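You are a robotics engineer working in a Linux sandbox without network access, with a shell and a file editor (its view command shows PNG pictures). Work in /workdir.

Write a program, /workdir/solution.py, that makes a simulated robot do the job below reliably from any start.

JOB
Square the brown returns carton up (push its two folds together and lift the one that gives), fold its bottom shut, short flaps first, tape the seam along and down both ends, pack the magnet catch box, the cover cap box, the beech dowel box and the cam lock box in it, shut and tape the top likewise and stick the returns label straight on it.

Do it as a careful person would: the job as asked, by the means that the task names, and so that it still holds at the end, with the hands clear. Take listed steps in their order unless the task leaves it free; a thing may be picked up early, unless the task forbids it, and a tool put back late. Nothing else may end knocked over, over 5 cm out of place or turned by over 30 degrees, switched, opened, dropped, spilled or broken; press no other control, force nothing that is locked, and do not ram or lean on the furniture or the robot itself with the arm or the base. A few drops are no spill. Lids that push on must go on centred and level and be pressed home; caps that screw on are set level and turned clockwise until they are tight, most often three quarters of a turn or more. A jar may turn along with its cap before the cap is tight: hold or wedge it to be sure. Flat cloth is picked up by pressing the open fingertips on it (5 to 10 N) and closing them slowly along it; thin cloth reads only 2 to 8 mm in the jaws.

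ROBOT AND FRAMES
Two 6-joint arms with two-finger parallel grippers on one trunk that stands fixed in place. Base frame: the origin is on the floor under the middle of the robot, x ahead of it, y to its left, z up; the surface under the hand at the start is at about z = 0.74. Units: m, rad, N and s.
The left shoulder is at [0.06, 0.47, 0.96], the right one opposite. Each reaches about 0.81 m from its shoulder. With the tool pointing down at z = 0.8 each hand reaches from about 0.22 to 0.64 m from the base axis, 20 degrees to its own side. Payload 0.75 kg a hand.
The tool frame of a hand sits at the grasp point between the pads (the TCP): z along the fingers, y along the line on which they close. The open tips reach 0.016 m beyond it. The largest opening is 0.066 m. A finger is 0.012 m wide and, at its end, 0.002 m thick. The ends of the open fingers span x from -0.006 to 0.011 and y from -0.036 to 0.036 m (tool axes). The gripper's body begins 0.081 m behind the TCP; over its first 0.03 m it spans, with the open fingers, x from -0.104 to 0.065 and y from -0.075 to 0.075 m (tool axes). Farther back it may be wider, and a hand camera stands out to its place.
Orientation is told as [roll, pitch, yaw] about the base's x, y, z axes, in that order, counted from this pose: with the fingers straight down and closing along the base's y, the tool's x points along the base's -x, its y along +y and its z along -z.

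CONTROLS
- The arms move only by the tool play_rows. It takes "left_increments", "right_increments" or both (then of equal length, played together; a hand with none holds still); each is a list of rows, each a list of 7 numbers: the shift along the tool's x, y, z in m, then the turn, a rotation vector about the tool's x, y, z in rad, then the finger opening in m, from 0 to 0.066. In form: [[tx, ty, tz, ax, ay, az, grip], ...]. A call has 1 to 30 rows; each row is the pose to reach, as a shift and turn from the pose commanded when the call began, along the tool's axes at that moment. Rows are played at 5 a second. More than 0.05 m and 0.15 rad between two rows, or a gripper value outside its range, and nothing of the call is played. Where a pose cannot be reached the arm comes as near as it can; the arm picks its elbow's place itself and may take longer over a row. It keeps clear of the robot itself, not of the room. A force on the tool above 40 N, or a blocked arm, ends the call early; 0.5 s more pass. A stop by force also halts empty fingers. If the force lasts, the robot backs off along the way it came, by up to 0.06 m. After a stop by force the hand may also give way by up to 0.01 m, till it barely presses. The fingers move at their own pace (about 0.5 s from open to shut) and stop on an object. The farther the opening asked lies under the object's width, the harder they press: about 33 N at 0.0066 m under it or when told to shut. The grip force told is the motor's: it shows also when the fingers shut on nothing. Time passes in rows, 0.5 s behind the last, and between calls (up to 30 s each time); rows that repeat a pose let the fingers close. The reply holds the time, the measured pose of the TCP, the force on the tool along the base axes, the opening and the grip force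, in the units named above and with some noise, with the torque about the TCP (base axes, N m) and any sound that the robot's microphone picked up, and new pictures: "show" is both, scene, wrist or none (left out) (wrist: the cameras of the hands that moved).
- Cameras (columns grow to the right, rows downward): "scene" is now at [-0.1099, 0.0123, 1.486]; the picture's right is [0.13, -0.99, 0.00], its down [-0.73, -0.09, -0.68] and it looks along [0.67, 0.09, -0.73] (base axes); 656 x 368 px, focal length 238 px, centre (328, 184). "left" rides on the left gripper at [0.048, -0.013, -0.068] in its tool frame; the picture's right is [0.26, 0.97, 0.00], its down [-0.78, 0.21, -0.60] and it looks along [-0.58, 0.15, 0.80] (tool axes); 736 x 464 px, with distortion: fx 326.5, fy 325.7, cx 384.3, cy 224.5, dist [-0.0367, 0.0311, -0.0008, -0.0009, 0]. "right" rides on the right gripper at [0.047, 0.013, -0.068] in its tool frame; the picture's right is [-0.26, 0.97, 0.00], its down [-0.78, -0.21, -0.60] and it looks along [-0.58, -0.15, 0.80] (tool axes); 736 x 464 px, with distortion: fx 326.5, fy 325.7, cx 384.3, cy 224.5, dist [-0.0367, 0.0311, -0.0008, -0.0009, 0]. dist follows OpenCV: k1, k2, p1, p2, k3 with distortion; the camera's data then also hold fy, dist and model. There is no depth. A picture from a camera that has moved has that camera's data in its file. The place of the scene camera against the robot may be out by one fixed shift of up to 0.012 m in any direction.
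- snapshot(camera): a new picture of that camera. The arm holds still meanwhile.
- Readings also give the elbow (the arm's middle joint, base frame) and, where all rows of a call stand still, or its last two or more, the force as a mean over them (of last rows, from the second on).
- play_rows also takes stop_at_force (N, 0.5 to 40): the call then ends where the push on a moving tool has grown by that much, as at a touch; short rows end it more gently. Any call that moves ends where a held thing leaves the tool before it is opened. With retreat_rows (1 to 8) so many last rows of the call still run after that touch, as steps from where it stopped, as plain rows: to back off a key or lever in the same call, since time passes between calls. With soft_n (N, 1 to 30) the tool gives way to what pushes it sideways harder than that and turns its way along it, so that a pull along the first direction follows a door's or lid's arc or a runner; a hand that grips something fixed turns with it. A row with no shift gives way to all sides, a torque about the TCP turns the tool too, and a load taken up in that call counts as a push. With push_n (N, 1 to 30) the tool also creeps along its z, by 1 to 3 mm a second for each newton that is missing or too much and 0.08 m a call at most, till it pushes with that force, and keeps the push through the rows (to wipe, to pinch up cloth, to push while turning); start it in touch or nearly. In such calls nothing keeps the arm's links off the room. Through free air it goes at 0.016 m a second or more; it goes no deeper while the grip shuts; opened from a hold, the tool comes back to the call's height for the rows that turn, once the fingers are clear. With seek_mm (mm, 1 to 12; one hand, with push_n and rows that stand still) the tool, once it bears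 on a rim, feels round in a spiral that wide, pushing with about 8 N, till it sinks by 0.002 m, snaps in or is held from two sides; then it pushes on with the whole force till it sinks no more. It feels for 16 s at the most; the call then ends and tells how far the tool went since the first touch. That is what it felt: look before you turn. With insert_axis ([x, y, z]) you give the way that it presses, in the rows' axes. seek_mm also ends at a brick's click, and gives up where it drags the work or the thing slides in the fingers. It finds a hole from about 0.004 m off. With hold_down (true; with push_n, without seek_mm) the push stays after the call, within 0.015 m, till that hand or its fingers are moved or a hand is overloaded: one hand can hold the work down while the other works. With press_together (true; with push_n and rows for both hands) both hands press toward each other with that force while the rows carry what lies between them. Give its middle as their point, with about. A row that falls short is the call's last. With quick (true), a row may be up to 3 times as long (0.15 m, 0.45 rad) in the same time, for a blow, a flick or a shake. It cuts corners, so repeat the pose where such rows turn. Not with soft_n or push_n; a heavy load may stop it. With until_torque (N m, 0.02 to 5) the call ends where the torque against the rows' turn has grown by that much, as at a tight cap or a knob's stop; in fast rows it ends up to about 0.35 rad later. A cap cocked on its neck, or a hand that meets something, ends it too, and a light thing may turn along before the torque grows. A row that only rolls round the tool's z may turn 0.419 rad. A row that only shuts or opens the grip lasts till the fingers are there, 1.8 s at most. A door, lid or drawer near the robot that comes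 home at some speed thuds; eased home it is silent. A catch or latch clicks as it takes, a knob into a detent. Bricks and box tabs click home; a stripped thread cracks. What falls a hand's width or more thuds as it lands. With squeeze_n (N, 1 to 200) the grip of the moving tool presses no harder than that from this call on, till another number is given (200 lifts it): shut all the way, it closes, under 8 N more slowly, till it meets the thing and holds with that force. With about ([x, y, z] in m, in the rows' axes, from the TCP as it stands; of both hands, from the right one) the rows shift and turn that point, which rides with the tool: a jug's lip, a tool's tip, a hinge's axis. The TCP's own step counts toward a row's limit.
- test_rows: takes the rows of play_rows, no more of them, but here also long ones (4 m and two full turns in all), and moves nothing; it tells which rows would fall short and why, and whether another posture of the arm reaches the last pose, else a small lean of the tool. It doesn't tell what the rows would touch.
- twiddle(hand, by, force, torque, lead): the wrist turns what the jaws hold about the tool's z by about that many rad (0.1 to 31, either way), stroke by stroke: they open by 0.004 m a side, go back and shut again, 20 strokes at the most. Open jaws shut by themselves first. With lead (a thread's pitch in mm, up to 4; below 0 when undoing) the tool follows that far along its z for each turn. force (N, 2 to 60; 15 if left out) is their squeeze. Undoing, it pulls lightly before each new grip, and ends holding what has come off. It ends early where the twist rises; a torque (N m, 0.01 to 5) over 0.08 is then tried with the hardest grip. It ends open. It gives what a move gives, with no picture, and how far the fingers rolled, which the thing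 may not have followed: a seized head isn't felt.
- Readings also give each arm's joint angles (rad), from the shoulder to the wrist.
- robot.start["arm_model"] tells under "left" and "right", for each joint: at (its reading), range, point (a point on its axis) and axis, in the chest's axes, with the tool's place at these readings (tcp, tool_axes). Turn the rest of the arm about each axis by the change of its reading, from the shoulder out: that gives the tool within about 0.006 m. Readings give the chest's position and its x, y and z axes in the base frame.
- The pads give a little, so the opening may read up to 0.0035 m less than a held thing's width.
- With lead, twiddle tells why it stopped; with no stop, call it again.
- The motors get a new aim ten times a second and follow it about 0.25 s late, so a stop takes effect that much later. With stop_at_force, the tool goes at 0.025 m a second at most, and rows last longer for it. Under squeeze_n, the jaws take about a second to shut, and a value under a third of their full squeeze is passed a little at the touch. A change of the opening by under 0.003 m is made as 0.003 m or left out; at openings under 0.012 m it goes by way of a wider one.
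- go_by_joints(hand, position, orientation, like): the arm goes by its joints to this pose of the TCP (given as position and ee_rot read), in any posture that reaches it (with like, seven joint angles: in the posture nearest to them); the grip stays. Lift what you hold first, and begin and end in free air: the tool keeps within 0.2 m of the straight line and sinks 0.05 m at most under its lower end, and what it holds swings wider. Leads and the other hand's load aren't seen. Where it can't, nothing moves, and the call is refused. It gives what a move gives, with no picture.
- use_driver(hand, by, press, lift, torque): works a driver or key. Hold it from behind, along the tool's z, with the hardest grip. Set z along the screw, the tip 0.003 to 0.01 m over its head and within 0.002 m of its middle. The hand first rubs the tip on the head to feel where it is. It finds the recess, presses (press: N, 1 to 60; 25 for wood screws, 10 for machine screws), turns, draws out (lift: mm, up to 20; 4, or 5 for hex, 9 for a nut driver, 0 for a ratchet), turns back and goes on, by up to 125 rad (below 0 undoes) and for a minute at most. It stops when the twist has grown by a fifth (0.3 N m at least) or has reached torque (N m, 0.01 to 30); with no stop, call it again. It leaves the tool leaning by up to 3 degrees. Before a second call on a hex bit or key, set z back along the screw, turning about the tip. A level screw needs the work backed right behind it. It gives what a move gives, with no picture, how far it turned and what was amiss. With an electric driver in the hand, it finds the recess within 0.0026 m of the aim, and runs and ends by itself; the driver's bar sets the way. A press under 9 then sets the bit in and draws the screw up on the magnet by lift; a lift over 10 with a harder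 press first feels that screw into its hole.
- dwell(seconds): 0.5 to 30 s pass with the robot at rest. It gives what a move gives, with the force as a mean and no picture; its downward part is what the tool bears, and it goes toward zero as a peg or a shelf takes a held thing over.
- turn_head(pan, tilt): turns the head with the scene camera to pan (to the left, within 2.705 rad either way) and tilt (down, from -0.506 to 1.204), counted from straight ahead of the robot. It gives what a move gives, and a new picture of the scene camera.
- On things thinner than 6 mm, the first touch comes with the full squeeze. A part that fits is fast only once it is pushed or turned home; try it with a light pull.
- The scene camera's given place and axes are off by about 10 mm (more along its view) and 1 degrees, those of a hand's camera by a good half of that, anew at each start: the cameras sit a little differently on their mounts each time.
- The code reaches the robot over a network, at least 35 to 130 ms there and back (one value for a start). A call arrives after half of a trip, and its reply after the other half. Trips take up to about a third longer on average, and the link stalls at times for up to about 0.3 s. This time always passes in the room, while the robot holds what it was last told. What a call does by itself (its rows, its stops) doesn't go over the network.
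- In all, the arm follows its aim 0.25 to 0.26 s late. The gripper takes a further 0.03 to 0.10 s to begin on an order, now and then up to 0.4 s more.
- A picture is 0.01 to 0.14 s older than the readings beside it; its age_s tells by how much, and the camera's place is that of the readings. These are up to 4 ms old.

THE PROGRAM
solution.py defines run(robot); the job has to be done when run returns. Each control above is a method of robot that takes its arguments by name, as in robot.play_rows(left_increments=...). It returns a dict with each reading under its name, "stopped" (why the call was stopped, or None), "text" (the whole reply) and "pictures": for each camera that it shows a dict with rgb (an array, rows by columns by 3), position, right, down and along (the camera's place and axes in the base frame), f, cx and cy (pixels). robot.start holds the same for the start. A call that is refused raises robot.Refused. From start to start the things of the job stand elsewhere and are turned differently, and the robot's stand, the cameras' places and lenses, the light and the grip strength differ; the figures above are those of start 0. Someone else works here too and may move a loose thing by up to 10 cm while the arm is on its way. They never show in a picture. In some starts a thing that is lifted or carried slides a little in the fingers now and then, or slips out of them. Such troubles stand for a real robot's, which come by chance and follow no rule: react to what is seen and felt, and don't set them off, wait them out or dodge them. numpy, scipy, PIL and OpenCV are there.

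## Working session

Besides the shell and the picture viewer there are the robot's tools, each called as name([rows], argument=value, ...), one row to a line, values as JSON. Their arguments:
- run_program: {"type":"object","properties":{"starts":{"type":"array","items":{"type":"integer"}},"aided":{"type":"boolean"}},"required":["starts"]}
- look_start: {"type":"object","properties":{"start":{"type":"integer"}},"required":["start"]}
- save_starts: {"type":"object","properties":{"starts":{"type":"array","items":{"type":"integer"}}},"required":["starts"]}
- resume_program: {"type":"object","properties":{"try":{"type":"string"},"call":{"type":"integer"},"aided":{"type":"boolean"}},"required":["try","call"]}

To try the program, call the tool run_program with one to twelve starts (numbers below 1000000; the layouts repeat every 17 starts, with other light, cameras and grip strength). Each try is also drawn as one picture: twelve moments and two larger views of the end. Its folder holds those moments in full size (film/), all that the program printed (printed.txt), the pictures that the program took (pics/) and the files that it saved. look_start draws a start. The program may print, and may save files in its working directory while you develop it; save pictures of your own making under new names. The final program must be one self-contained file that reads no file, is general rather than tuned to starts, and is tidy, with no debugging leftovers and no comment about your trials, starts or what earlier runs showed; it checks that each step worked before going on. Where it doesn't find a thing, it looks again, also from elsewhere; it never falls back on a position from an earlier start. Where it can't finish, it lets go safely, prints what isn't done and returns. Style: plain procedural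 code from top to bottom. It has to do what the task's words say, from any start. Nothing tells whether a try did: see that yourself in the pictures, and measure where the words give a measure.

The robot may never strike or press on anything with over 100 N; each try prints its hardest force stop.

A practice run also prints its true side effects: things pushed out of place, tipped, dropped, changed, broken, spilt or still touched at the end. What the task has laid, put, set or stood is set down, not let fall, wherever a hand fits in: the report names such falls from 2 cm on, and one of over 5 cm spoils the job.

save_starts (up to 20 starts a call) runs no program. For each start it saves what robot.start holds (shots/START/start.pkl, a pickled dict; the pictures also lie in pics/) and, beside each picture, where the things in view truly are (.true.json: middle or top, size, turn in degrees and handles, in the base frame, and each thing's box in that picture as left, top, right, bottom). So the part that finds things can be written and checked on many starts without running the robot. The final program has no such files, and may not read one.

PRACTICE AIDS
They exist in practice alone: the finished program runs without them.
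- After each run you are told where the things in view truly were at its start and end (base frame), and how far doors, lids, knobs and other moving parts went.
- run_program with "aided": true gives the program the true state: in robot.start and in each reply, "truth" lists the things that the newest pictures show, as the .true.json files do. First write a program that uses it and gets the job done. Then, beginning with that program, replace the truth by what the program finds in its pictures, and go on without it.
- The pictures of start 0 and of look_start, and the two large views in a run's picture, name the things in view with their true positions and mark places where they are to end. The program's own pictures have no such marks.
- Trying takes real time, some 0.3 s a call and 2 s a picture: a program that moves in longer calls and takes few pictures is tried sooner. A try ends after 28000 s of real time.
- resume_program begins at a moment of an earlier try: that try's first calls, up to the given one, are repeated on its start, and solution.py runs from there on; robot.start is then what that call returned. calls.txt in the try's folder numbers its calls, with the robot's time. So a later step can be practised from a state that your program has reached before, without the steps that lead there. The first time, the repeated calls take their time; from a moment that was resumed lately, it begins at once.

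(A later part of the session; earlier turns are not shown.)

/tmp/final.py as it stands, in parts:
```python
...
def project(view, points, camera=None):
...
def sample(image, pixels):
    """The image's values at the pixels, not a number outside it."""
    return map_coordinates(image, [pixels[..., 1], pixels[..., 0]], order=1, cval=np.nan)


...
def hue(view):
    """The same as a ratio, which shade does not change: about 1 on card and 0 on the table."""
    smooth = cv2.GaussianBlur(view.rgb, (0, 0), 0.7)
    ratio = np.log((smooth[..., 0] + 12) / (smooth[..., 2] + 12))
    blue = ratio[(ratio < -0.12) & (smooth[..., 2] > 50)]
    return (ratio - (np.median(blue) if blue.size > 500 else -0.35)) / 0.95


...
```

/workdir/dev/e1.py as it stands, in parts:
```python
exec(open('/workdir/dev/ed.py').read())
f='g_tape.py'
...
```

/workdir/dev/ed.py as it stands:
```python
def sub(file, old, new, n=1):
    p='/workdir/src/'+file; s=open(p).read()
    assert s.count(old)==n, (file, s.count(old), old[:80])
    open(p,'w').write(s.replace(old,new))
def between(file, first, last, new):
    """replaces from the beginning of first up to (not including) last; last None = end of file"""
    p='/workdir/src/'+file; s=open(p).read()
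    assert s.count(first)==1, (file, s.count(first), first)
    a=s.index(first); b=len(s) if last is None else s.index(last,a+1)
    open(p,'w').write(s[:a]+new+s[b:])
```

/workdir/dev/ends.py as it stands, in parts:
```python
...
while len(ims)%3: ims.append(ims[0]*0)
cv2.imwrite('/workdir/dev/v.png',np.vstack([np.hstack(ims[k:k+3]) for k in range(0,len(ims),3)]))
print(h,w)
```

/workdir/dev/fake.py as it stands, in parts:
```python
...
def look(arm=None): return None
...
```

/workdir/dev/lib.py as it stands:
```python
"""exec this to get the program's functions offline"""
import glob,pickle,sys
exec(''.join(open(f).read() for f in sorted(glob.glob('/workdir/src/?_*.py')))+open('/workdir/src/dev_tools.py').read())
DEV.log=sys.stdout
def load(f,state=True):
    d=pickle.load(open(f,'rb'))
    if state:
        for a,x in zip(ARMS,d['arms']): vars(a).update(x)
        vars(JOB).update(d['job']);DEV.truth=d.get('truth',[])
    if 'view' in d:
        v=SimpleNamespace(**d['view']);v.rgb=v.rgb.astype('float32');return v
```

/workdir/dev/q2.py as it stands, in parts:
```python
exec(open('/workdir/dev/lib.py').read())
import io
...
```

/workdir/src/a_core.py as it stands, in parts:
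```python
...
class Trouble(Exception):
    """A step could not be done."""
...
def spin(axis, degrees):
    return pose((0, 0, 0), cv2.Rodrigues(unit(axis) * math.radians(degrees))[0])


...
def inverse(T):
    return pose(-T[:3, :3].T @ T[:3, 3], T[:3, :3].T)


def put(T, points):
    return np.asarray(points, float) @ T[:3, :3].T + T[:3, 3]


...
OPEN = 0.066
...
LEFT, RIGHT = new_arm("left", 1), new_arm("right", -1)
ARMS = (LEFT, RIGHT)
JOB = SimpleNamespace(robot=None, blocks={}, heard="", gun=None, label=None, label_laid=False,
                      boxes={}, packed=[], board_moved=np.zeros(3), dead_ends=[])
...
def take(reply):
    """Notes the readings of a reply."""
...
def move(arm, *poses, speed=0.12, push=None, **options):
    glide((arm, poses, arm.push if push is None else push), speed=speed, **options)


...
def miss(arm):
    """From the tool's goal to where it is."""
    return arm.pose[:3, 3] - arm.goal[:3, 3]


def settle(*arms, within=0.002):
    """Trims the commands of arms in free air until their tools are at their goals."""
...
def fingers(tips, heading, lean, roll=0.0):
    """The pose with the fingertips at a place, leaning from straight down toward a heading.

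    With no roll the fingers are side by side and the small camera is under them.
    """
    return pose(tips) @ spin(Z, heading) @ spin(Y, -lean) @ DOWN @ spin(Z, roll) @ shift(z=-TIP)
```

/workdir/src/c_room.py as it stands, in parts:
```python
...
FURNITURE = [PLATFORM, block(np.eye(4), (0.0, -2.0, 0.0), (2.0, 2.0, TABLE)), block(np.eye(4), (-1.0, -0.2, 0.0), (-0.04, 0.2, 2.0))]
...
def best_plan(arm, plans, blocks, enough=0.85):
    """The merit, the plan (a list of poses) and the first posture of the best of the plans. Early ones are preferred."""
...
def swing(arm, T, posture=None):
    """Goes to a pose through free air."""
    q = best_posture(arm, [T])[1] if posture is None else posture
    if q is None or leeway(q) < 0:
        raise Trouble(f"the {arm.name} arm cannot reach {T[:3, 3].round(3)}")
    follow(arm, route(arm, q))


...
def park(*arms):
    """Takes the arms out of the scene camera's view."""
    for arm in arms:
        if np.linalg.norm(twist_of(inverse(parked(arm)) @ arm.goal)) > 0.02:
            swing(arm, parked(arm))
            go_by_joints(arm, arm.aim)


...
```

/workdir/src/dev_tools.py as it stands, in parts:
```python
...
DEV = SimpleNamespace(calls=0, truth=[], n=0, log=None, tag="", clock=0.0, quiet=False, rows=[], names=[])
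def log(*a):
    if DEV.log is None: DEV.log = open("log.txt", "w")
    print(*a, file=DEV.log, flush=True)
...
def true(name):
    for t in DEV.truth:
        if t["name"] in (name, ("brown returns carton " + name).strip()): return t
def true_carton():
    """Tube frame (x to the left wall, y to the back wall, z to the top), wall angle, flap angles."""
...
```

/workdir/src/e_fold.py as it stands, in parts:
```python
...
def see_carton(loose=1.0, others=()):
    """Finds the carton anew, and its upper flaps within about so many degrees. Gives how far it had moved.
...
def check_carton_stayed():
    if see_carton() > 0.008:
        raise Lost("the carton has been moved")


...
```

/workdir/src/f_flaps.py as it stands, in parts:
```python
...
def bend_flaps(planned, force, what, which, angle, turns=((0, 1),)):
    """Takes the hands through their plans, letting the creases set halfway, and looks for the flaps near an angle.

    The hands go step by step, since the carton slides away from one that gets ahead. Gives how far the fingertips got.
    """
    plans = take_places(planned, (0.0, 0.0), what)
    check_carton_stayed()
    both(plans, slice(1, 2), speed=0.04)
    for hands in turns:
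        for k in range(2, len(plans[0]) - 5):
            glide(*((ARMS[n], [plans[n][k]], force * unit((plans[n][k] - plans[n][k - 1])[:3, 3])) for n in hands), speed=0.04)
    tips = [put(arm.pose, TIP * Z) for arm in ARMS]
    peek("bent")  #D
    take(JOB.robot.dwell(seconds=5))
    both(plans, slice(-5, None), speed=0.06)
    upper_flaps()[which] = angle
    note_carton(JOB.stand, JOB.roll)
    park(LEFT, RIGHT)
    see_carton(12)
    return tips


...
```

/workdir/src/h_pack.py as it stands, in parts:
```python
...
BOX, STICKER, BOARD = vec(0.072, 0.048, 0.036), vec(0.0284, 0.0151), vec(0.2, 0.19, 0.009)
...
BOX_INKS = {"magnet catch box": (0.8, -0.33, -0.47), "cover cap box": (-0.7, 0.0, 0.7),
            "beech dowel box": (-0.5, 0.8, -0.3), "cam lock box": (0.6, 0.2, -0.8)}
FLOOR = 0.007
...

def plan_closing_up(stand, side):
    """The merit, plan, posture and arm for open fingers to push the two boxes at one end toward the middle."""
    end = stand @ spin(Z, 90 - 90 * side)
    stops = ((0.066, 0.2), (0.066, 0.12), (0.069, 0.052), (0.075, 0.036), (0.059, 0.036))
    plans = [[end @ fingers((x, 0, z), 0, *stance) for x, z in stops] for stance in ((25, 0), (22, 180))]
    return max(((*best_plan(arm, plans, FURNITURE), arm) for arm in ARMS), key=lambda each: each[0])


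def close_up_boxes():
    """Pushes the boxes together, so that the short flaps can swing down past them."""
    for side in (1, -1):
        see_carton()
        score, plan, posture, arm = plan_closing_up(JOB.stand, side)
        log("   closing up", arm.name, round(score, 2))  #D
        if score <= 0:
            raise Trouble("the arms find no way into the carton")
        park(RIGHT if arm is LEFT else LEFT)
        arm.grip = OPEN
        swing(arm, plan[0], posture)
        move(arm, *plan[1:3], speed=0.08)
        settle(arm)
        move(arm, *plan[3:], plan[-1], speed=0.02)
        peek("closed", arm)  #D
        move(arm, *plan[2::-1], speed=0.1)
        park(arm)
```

```bash
cd /workdir && cat src/b_see.py | sed -n 1,175p
```

```text
# ---------------------------------------------------------------- pictures

def camera_pose(picture):
    left, _, right = np.linalg.svd(np.column_stack([picture["right"], picture["down"], picture["along"]]))
    return pose(picture["position"], left @ right)


def view_of(picture, camera):
    lens = np.array([[picture["f"], 0, picture["cx"]], [0, picture.get("fy", picture["f"]), picture["cy"]], [0, 0, 1.0]])
    return SimpleNamespace(rgb=np.asarray(picture["rgb"], np.float32), camera=camera, lens=lens,
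                           distortion=np.array(picture.get("dist", np.zeros(5)), float))


def eye_in_tool(arm, error=None):
    return arm.mount @ nudge((arm.error if error is None else error)[9:])


def look(arm=None):
    """A new picture of the arm's hand camera, or of the scene camera."""
    name = arm.name if arm else "scene"
    picture = JOB.robot.snapshot(camera=name)["pictures"][name]
    if arm is None:
        view = view_of(picture, camera_pose(picture) @ JOB.head_error)
    else:
        read = postures_as_read(arm, camera_pose(picture) @ inverse(arm.mount))
        view = view_of(picture, tool_at(arm, read) @ eye_in_tool(arm))
        view.q = read
    keep(view, name)  #D
    return view


def postures_as_read(arm, T):
    """The readings at which the motors tell pose T."""
    return posture_near(arm, pose(arm.error[6:9]) @ T, arm.q - arm.error[:6]) + arm.error[:6]


def project(view, points, camera=None):
    seen = put(inverse(view.camera if camera is None else camera), points)
    x, y = (seen[..., k] / np.maximum(seen[..., 2], 0.01) for k in (0, 1))
    k1, k2, p1, p2 = view.distortion[:4]
    r = np.minimum(x * x + y * y, 4.0)
    bulge = 1 + k1 * r + k2 * r * r
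    flat = np.stack([x * bulge + 2 * p1 * x * y + p2 * (r + 2 * x * x), y * bulge + p1 * (r + 2 * y * y) + 2 * p2 * x * y], -1)
    return flat * np.diag(view.lens)[:2] + view.lens[:2, 2]


def sample(image, pixels):
    """The image's values at the pixels, not a number outside it."""
    return map_coordinates(image, [pixels[..., 1], pixels[..., 0]], order=1, cval=np.nan)


def from_above(view, image, centre, half, height, step):
    """The image as seen from above on a level plane: rows run along x and columns along y. Also gives the places."""
    along = [centre[k] + np.arange(-half[k], half[k] + step / 2, step) for k in (0, 1)]
    places = np.stack([*np.meshgrid(*along, indexing="ij"), np.full((len(along[0]), len(along[1])), height)], -1)
    return sample(image, project(view, places)).astype(np.float32), places


def aiming(arm, eye, target, heading):
    """The tool's pose at which its camera looks from the eye at the target, with the picture's top toward a heading."""
    along = unit(np.subtract(target, eye))
    right = unit(np.cross(along, spin(Z, heading)[:3, 0]))
    return pose(eye, np.column_stack([right, np.cross(along, right), along])) @ inverse(eye_in_tool(arm))


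def warmth(view):
    """Red less blue: high on card, negative on the blue table, near zero on the grey robot."""
    smooth = cv2.GaussianBlur(view.rgb, (0, 0), 0.7)
    return smooth[..., 0] - smooth[..., 2]


def hue(view):
    """The same as a ratio, which shade does not change: about 1 on card and 0 on the table."""
    smooth = cv2.GaussianBlur(view.rgb, (0, 0), 0.7)
    ratio = np.log((smooth[..., 0] + 12) / (smooth[..., 2] + 12))
    blue = ratio[(ratio < -0.12) & (smooth[..., 2] > 50)]
    return (ratio - (np.median(blue) if blue.size > 500 else -0.35)) / 0.95


def whiteness(view):
    return cv2.GaussianBlur(view.rgb, (0, 0), 0.7).min(axis=-1)


def outline(segments, spacing):
    """Points along the segments, and a point a little farther on for each."""
    points, ahead = [], []
    for start, end in np.asarray(segments, float):
        run = np.linspace(start, end, max(2, int(np.linalg.norm(end - start) / spacing)))
        points.append(run)
        ahead.append(run + 0.001 * unit(end - start))
    return np.concatenate(points), np.concatenate(ahead)


def normals_at(pixels, pixels_ahead):
    """Outward normals of an outline that runs anticlockwise as the camera sees it."""
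    tangent = pixels_ahead - pixels
    tangent /= np.linalg.norm(tangent, axis=1, keepdims=True) + 1e-9
    return np.column_stack([-tangent[:, 1], tangent[:, 0]])


# ---------------------------------------------------------------- the flat carton, and calibration on it

# The flat carton's frame lies under the middle of its lower long wall, with x along the folds and y to the left.
FLAT_MIDDLE = vec(0.0, -0.075, 0.012)
FLAT_EDGES = [((-0.1265, -0.050, 0.014), (-0.1265, -0.250, 0.014)), ((0.1265, -0.250, 0.014), (0.1265, -0.050, 0.014)),
              ((-0.1253, 0.100, 0.0077), (-0.1253, -0.040, 0.0126)), ((0.1253, -0.040, 0.0126), (0.1253, 0.100, 0.0077)),
              ((0.120, 0.1025, 0.0076), (0.055, 0.1025, 0.0076)), ((-0.055, 0.1025, 0.0076), (-0.120, 0.1025, 0.0076)),
              ((-0.120, -0.2524, 0.013), (-0.055, -0.2524, 0.013)), ((0.055, -0.2524, 0.013), (0.120, -0.2524, 0.013))]


def spot_flat_carton(view):
    """The flat carton's pose to a few millimetres, or None."""
    step = 0.004
    tone, places = from_above(view, hue(view), (0.44, -0.08), (0.34, 0.46), TABLE + 0.01, step)
    vote = np.nan_to_num((tone > 0.7) * 1.0 - (tone < 0.25)).astype(np.float32)
    grid = np.stack(np.meshgrid(*[np.arange(-60, 61) * step] * 2, indexing="ij"), -1)
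    best = (0.0, None)
    for yaw in range(-60, 61, 2):
        beyond = np.max(np.abs(grid @ spin(Z, yaw)[:2, :2]) - (0.126, 0.178), axis=-1)
        inner, rim = (beyond < 0) & (beyond > -0.03), (beyond > 0) & (beyond < 0.012)
        kernel = 0.3 * (beyond < 0) / np.sum(beyond < 0) + 0.3 * inner / inner.sum() - 0.4 * rim / rim.sum()
        score = cv2.filter2D(vote, -1, kernel.astype(np.float32), borderType=cv2.BORDER_CONSTANT)
        if score.max() > best[0]:
            x, y, _ = places[np.unravel_index(score.argmax(), score.shape)]
            best = (score.max(), on_table(x, y, yaw) @ shift(y=-FLAT_MIDDLE[1]))
    log("flat score", round(float(best[0]), 2))  #D
    return best[1] if best[0] > 0.6 else None


def card_edges(view, pixels, normals, reach, gap):
    """For each pixel the nearest way along its normal to where lit card ends and, within the gap, the table begins."""
    ways = np.arange(-reach - 3, reach + gap, 0.5)
    rays = pixels[:, None] + normals[:, None] * ways[:, None]
    warm, tone = sample(view.warmth, rays), sample(view.hue, rays)
    inside, count = 6, len(ways) - 6 - int(2 * gap)
    level = 0.45 * warm[:, :count]
    here, beyond = warm[:, inside:inside + count], warm[:, inside + 1:inside + 1 + count]
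    table = np.lib.stride_tricks.sliding_window_view(tone < 0.25, int(2 * gap), axis=1).any(-1)[:, inside:inside + count]
    crossing = (here > level) & (beyond <= level) & (tone[:, :count] > 0.7) & (level > 12) & table
    with np.errstate(divide="ignore", invalid="ignore"):
        found = np.where(crossing, ways[inside:inside + count] + 0.5 * (here - level) / (here - beyond), np.inf)
    return found[np.arange(len(found)), np.abs(found).argmin(axis=1)]


def sight_flat_carton(view, flat, reach):
    """Fits the flat carton's outline. Gives the camera's pose in the carton's frame and its weights, or None."""
    view.warmth, view.hue = warmth(view), hue(view)
    points, ahead = outline(FLAT_EDGES, 0.005)
    camera = inverse(flat) @ view.camera
    gap = max(4.0, 0.012 * view.lens[0, 0] / np.linalg.norm(camera[:3, 3] - FLAT_MIDDLE))
    for search in (reach, reach, reach / 2, reach / 4, 5, 3, 3):
        pixels = project(view, points, camera)
        normals = normals_at(pixels, project(view, ahead, camera))
        ways = card_edges(view, pixels, normals, search, gap)
        good = np.isfinite(ways)
        if good.sum() < 50:
            return None

        def misfit(twist):
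            moved = project(view, points[good], camera @ nudge(twist)) - pixels[good]
            return np.sum(moved * normals[good], axis=1) - ways[good]

        change, weights = solve(misfit, np.repeat((0.03, 0.15), 3), search / 7)
        left_over = np.median(np.abs(misfit(change)))
        camera = camera @ nudge(change)
    log("   sight", good.sum(), left_over.round(2))  #D
    if left_over > 0.5:
        return None
    spread = np.linalg.inv(weights) * 0.6 ** 2 + np.diag(np.repeat((0.0004, 0.0008), 3) ** 2)
    return camera, np.linalg.cholesky(np.linalg.inv(spread)).T


# Ahead, to the arm's own side, above the table, and the heading of the picture's top.
CALIBRATION_EYES = [(-0.10, 0.16, 0.30, 150), (0.04, 0.22, 0.27, 90), (0.10, 0.10, 0.30, 30), (-0.02, 0.04, 0.36, -20),
```

```bash
cd /workdir && cat > /tmp/q.py <<'EOF'
exec(open('/workdir/dev/lib.py').read())
ims=[]
for s in (120,124,125,131,132,133,134,135):
    fs=sorted(glob.glob('/workdir/runs/088_start%d/v*'%s))
    k=[i for i,f in enumerate(fs) if 'close_up' in f or 'closed' in f]
    v=load(fs[k[-1]+1])
    c=project(v,put(JOB.stand,[(0,0,0.08)]))[0].round().astype(int)
    ims.append(cv2.resize(v.rgb[c[1]-45:c[1]+45,c[0]-50:c[0]+50].astype('uint8'),None,fx=3.6,fy=3.6,interpolation=cv2.INTER_CUBIC))
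cv2.imwrite('/workdir/dev/v.png',np.vstack([np.hstack(ims[:4]),np.hstack(ims[4:])])[...,::-1])
EOF
python3 /tmp/q.py
```

```text
(no output)
```

View /workdir/dev/v.png

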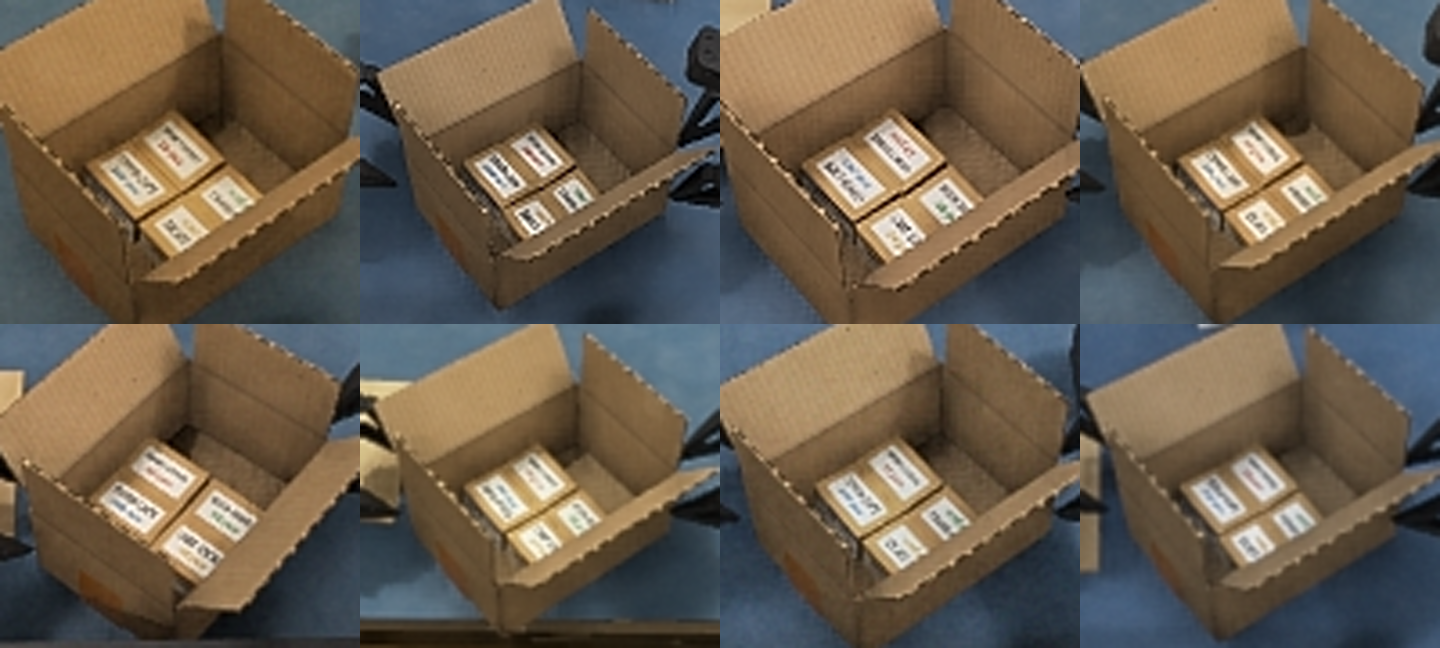

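```bash
cd /workdir && sed -n 1,135p src/e_fold.py
```

```text
# ---------------------------------------------------------------- the carton

# A stand is a frame on the table under the carton's middle, with x along its length, toward the left hand.
LENGTH, WIDTH, CARD, FLAP = 0.21, 0.15, 0.004, 0.076
LONG_WALL, SHORT_WALL = 0.101, 0.094
END, TOP = LENGTH / 2 + CARD, CARD / 2
UPRIGHT, LYING, UPSIDE_DOWN = 0, 90, 180


def middle_height(roll, skew=0.0):
    """The height of the carton's middle as it rests on the table, rolled about its length from upright."""
    up, across = math.cos(math.radians(roll)), abs(math.sin(math.radians(roll)))
    return across * (WIDTH / 2 * math.cos(math.radians(skew)) + CARD) + abs(up) * (LONG_WALL / 2 + (CARD / 2 if up > 0 else FLAP))


def carton_at(stand, roll, lift=0.0, skew=0.0):
    return stand @ shift(z=middle_height(roll, skew) + lift) @ spin(X, roll)


def carton_blocks(frame, skew, flaps):
    """The walls and flaps about the carton's middle.

    flaps has a row of angles for the top and one for the bottom: the two long flaps, then the two short ones.
    """
    blocks = []
    for wall, side in enumerate((-1, 1, -1, 1)):
        if wall < 2:
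            face, span, height = spin(Z, -skew) @ shift(y=side * WIDTH / 2) @ spin(Z, skew + 90 * side), LENGTH, LONG_WALL
        else:
            face, span, height = shift(side * LENGTH / 2) @ spin(Z, 90 - 90 * side - skew), WIDTH, SHORT_WALL
        blocks.append(block(frame @ face, (0, -span / 2, -height / 2), (CARD, span / 2, height / 2)))
        for end, angle in zip((0, 180), flaps[:, wall]):
            hinge = frame @ face @ spin(X, end) @ shift(CARD / 2, 0, height / 2) @ spin(Y, -angle)
            blocks.append(block(hinge, (-CARD / 2, 0.002 - span / 2, 0), (CARD / 2, span / 2 - 0.002, FLAP)))
    return blocks


def carton_points(roll):
    """Points on the edges of the walls and flaps, in the frame of the stand."""
    blocks = carton_blocks(carton_at(np.eye(4), roll, skew=JOB.skew), JOB.skew, JOB.flaps)
    return block_edges(blocks, 0.012)(blocks)[0]


def note_carton(stand, roll):
    """Notes where the carton stands, with a block for its body and one for what sticks out on either side."""
    JOB.stand, JOB.roll, points = stand, roll % 360, carton_points(roll)
    side = np.sign(points[:, 1]) * (np.abs(points[:, 1]) > WIDTH / 2 + 0.014)
    JOB.blocks["carton"] = [bounds(stand, points[side == each]) for each in set(side)]


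def upper_flaps():
    """The angles of the flaps that are uppermost; writing to them changes what is known of the carton."""
    return JOB.flaps[int(JOB.roll == UPSIDE_DOWN)]


def spot_carton(view, roll, skew):
    """The stand, to a centimetre, near the known one at which the carton's outline best parts card from the rest."""
    vote, best = np.clip(4 * (hue(view) - 0.6), -1, 1), (-math.inf, None)
    moves = corners((-0.14, -0.14, 0), (0.14, 0.14, 0), 29)[::29]
    for turn in range(-48, 49, 8):
        stand = JOB.stand @ spin(Z, turn)
        blocks = carton_blocks(carton_at(stand, roll, skew=skew), skew, JOB.flaps)
        points, ahead = block_edges(blocks, 0.012)(blocks)
        sides = silhouette_sides(view, points, ahead, blocks, [])
        normals = (normals_at(project(view, points), project(view, ahead)) * sides[:, None])[sides != 0]
        pixels = project(view, points[sides != 0] + moves[:, None])
        score = np.nan_to_num(sample(vote, pixels - 3 * normals) - sample(vote, pixels + 3 * normals)).mean(axis=1)
        score -= 0.5 * np.linalg.norm(moves, axis=1) + 0.002 * abs(turn)
        best = max(best, (score.max(), pose(moves[score.argmax()]) @ stand), key=lambda each: each[0])
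    return best[1]


def sight_carton(view, roll, skew, loose):
    """Fits the carton. Gives the share of its outline that fits, and its stand, roll, skew and flaps."""
    def unpack(x):
        return stand @ shift(x[0], x[1]) @ spin(Z, x[2]), roll, skew + x[3], JOB.flaps + x[4:].reshape(2, 4)

    def blocks_at(x):
        moved, _, skewed, flaps = unpack(x)
        return carton_blocks(carton_at(moved, roll, skew=skewed), skewed, flaps)

    stand, play = spot_carton(view, roll, skew), np.full((2, 4), 0.5)
    play[int(roll == UPSIDE_DOWN)] = loose
    edges, hiding = block_edges(blocks_at(np.zeros(12)), 0.006), robot_blocks()
    sizes = np.r_[0.02, 0.02, 10, 2 + 6 * (roll == LYING), play.ravel()]
    x, share = fit_outline(view, warmth(view), lambda x: edges(blocks_at(x)), sizes, (8, 6, 4, 2.5, 2), 10,
                           lambda x: silhouette_sides(view, *edges(blocks_at(x)), blocks_at(x), hiding))
    compare_carton(*unpack(x), share)  #D
    return share, *unpack(x)


def see_carton(loose=1.0, others=()):
    """Finds the carton anew, and its upper flaps within about so many degrees. Gives how far it had moved.

    Where it does not look as expected, the other pairs of roll and skew are tried as well.
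    """
    for _ in range(3):
        view = look()
        found = [sight_carton(view, JOB.roll, JOB.skew, loose)]
        found += [sight_carton(view, *other, loose) for other in others if found[0][0] < 0.85]
        share, stand, roll, skew, flaps = max(found, key=lambda each: each[0] + 0.06 * (each is found[0]))
        moved = np.abs(put(stand, (END * X, -END * X)) - put(JOB.stand, (END * X, -END * X))).max()
        if share > (0.43 if moved < 0.006 and roll == JOB.roll else 0.55):
            JOB.skew, JOB.flaps = skew, flaps
            note_carton(stand, roll)
            return moved
        take(JOB.robot.dwell(seconds=1.0))
    raise Trouble("the carton is not to be seen as it should stand")


def check_carton_stayed():
    if see_carton() > 0.008:
        raise Lost("the carton has been moved")


def both(plans, part, squeeze=0.0, along=X, speed=0.08):
    """Takes both hands through a part of their plans, pressing toward each other."""
    glide(*((arm, plan[part], -squeeze * arm.side * along) for arm, plan in zip(ARMS, plans)), speed=speed)


def together(found, room=1.0):
    """The merit, the plans and the first postures of what was found for each arm."""
    return min(room, *(each[0] for each in found)), [each[1] for each in found], [each[2] for each in found]


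def take_places(planned, grips, what):
    """Brings both hands to the beginnings of their plans."""
    score, plans, starts = planned
    log("   places", what, round(score, 2))  #D
    if score <= 0:
        raise Trouble(f"the arms find no way to {what}")
    for arm, plan, posture, grip in zip(ARMS, plans, starts, grips):
        arm.grip = grip
        swing(arm, plan[0], posture)
```

```bash
cd /workdir && cat > /tmp/q.py <<'EOF'
exec(open('/workdir/dev/lib.py').read())
import pickle,os
DEV.log=open(os.devnull,'w')
def rows(view):
    xs=np.arange(-0.075,0.07501,0.0005)
    out=[]
    for ys in (np.linspace(-0.058,-0.016,12),np.linspace(0.016,0.03,6)):
        pts=np.stack(np.meshgrid(xs,ys,[0.041],indexing='ij'),-1)[:,:,0]
        tone=sample(hue(view),project(view,put(JOB.stand,pts))).mean(axis=1)
        offs=np.arange(-0.012,0.01201,0.00025)
        def score(o):
            d=np.abs(np.abs(xs-o)-0.0238)
            ins=np.clip((0.0151-d)/0.002,0,1)*(d>0.006); outs=np.clip((d-0.0151)/0.002,0,1)*np.clip((0.0225-d)/0.002,0,1)
            return tone@outs/outs.sum()-tone@ins/ins.sum()
        sc=[score(o) for o in offs]
        out.append((1000*offs[np.argmax(sc)],max(sc)))
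    return out
for s in (120,124,125,131,132,133,134,135):
    fs=sorted(glob.glob('/workdir/runs/088_start%d/v*'%s))
    k=[i for i,f in enumerate(fs) if 'close_up' in f or 'closed' in f]
    k2=[i for i,f in enumerate(fs) if i>k[-1] and 's_bent' in f][0]
    for i in (k[-1]+1,k2-1):
        v=load(fs[i]); look=lambda arm=None:v
        see_carton()
        K,phi,fl=true_carton()
        c=[1000*put(inverse(K),true(n)['centre'])[0] for n in BOX_INKS]
        r=rows(v)
        print(s,'true %.1f %.1f'%((c[0]+c[1])/2,(c[2]+c[3])/2),' seen %.1f (%.2f) %.1f (%.2f)'%(*r[0],*r[1]))
EOF
python3 /tmp/q.py
```

```text
120 true -0.2 -1.4  seen -0.5 (0.35) -1.2 (0.37)
120 true -0.4 -2.5  seen -1.5 (0.25) -4.0 (0.36)
124 true 2.4 3.3  seen 1.5 (0.28) 2.5 (0.29)
124 true 2.9 4.0  seen 1.5 (0.19) 2.5 (0.23)
125 true 1.6 2.2  seen 1.8 (0.35) 1.8 (0.35)
125 true 1.2 1.6  seen 1.3 (0.26) 2.3 (0.34)
131 true -1.0 -2.2  seen -1.5 (0.32) -3.0 (0.33)
131 true -0.9 -2.7  seen -1.5 (0.21) -3.5 (0.32)
132 true 1.5 1.4  seen 2.5 (0.31) 2.3 (0.31)
132 true 1.1 1.4  seen 1.0 (0.21) 1.8 (0.29)
133 true -0.2 -1.8  seen 0.3 (0.28) -2.2 (0.28)
133 true 0.5 -2.8  seen -0.7 (0.19) -4.5 (0.28)
134 true 0.6 -0.2  seen 0.0 (0.32) -1.0 (0.33)
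134 true 1.0 0.9  seen 0.0 (0.32) 0.0 (0.32)
135 true 2.2 4.3  seen 2.5 (0.25) 2.5 (0.26)
135 true 2.2 3.9  seen 0.0 (0.17) 2.5 (0.24)
```

```bash
cd /workdir && cat > /tmp/e.py <<'EOF'
exec(open('/workdir/dev/ed.py').read())
s=open('/workdir/src/h_pack.py').read()
i=s.index('def plan_closing_up')
s=s[:i]+'''def plan_closing_up(stand, side, farther=0.0):
    """The merit, plan, posture and arm for open fingers to push the two boxes at one end toward the middle."""
    end = stand @ spin(Z, 90 - 90 * side)
    stops = ((0.066, 0.2), (0.066, 0.12), (0.069, 0.052), (0.075, 0.036), (0.0595 - farther, 0.036))
    plans = [[end @ fingers((x, 0, z), 0, *stance) for x, z in stops] for stance in ((25, 0), (22, 180))]
    return max(((*best_plan(arm, plans, FURNITURE), arm) for arm in ARMS), key=lambda each: each[0])


def room_to_close_up(view, side):
    """By how much the stickers of the two boxes at one end lie farther from the middle than they should."""
    along, gaps = np.arange(-0.012, 0.07, 0.0005), np.arange(-0.01, 0.012, 0.00025)
    places = [[(side * x, y, FLOOR + BOX[2] - 0.002) for y in np.r_[-0.056:-0.015:0.005, 0.016:0.03:0.002]] for x in along]
    tone = sample(hue(view), project(view, put(JOB.stand, places))).mean(axis=1)
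    inward = STICKER[1] - np.abs(along - BOX[1] / 2 - gaps[:, None])
    white, brown = np.clip(inward / 0.002, 0, 1) * (inward < 0.009), np.clip(np.minimum(-inward, inward + 0.0075) / 0.002, 0, 1)
    contrast = brown @ tone / brown.sum(axis=1) - white @ tone / white.sum(axis=1)
    log("    closing gap %d %.1f %.2f" % (side, 1000 * gaps[contrast.argmax()], contrast.max()))  #D
    return gaps[contrast.argmax()] if contrast.max() > 0.1 else 0.0


def push_boxes(side, farther):
    score, plan, posture, arm = plan_closing_up(JOB.stand, side, farther)
    log("   closing up", arm.name, round(score, 2))  #D
    if score <= 0:
        raise Trouble("the arms find no way into the carton")
    park(RIGHT if arm is LEFT else LEFT)
    arm.grip = OPEN
    swing(arm, plan[0], posture)
    check_carton_stayed()
    move(arm, *plan[1:3], speed=0.08)
    settle(arm)
    move(arm, *plan[3:], plan[-1], speed=0.02)
    move(arm, *plan[2::-1], speed=0.1)
    park(arm)


def close_up_boxes():
    """Pushes the boxes together amid the carton, so that the short flaps can swing down past them."""
    farther = {1: 0.0, -1: 0.0}
    see_carton()
    for count, side in enumerate((1, -1) * 3):
        push_boxes(side, farther[side])
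        see_carton()
        view = look()
        here, opposite = room_to_close_up(view, side), room_to_close_up(view, -side)
        if count and abs(here - opposite) < 0.003 and max(here, opposite) < 0.002:
            return
        farther[side] = np.clip(farther[side] + here, -0.006, 0.006)
'''
open('/workdir/src/h_pack.py','w').write(s)
sub('f_flaps.py','''    take(JOB.robot.dwell(seconds=5))
''','''    take(JOB.robot.dwell(seconds=5 if max(np.linalg.norm(miss(arm)) for arm in ARMS) < 0.0145 else 30))
''')
sub('f_flaps.py','''    The hands go step by step, since the carton slides away from one that gets ahead. Gives how far the fingertips got.
''','''    The hands go step by step, since the carton slides away from one that gets ahead. A flap that does not go all the way
    is held for longer. Gives how far the fingertips got.
''')
EOF
python3 /tmp/e.py; cat > /tmp/q.py <<'EOF'
exec(open('/workdir/dev/lib.py').read())
import pickle,os
DEV.log=open(os.devnull,'w')
for s in (120,124,125,131,132,133,134,135):
    fs=sorted(glob.glob('/workdir/runs/088_start%d/v*'%s))
    k=[i for i,f in enumerate(fs) if 'close_up' in f or 'closed' in f]
    o=''
    for i in (k[0],k[2],k[-1]+1):
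        v=load(fs[i]); look=lambda arm=None:v
        see_carton()
        K,phi,fl=true_carton()
        c=[1000*put(inverse(K),true(n)['centre'])[0] for n in BOX_INKS]
        o+=' | true +%.1f %.1f seen %5.1f %5.1f'%((c[1]+c[3])/2,(c[0]+c[2])/2,1000*room_to_close_up(v,1),1000*room_to_close_up(v,-1))
    print(s,o)
EOF
python3 /tmp/q.py
```

```text
120  | true +30.2 -34.3 seen   3.3  10.3 | true +20.6 -33.9 seen  -7.2  10.3 | true +24.4 -25.9 seen  -1.2  -0.2
124  | true +35.5 -30.3 seen  10.8   7.8 | true +26.8 -30.1 seen  -2.2   4.3 | true +28.1 -22.4 seen   1.3  -2.7
125  | true +31.1 -31.0 seen   3.3   7.3 | true +23.9 -31.0 seen  -2.7   3.3 | true +27.0 -23.3 seen   1.3  -2.2
131  | true +29.9 -33.3 seen   4.8  10.8 | true +19.5 -33.3 seen  -8.2   9.8 | true +23.3 -26.6 seen  -2.7   1.8
132  | true +33.7 -30.8 seen   9.3  11.8 | true +24.5 -30.8 seen  -1.7   1.8 | true +26.3 -23.4 seen   1.8  -3.2
133  | true +29.7 -32.7 seen   3.3  10.3 | true +21.4 -32.5 seen  -7.2   6.8 | true +24.0 -25.9 seen  -1.2   0.8
134  | true +29.5 -30.4 seen  -0.2   5.8 | true +22.6 -30.4 seen  -5.2   4.8 | true +25.5 -25.1 seen  -0.7  -0.2
135  | true +31.6 -30.9 seen   0.8   6.8 | true +25.8 -30.8 seen  -1.7   6.3 | true +28.4 -21.8 seen   1.8  -3.2
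```

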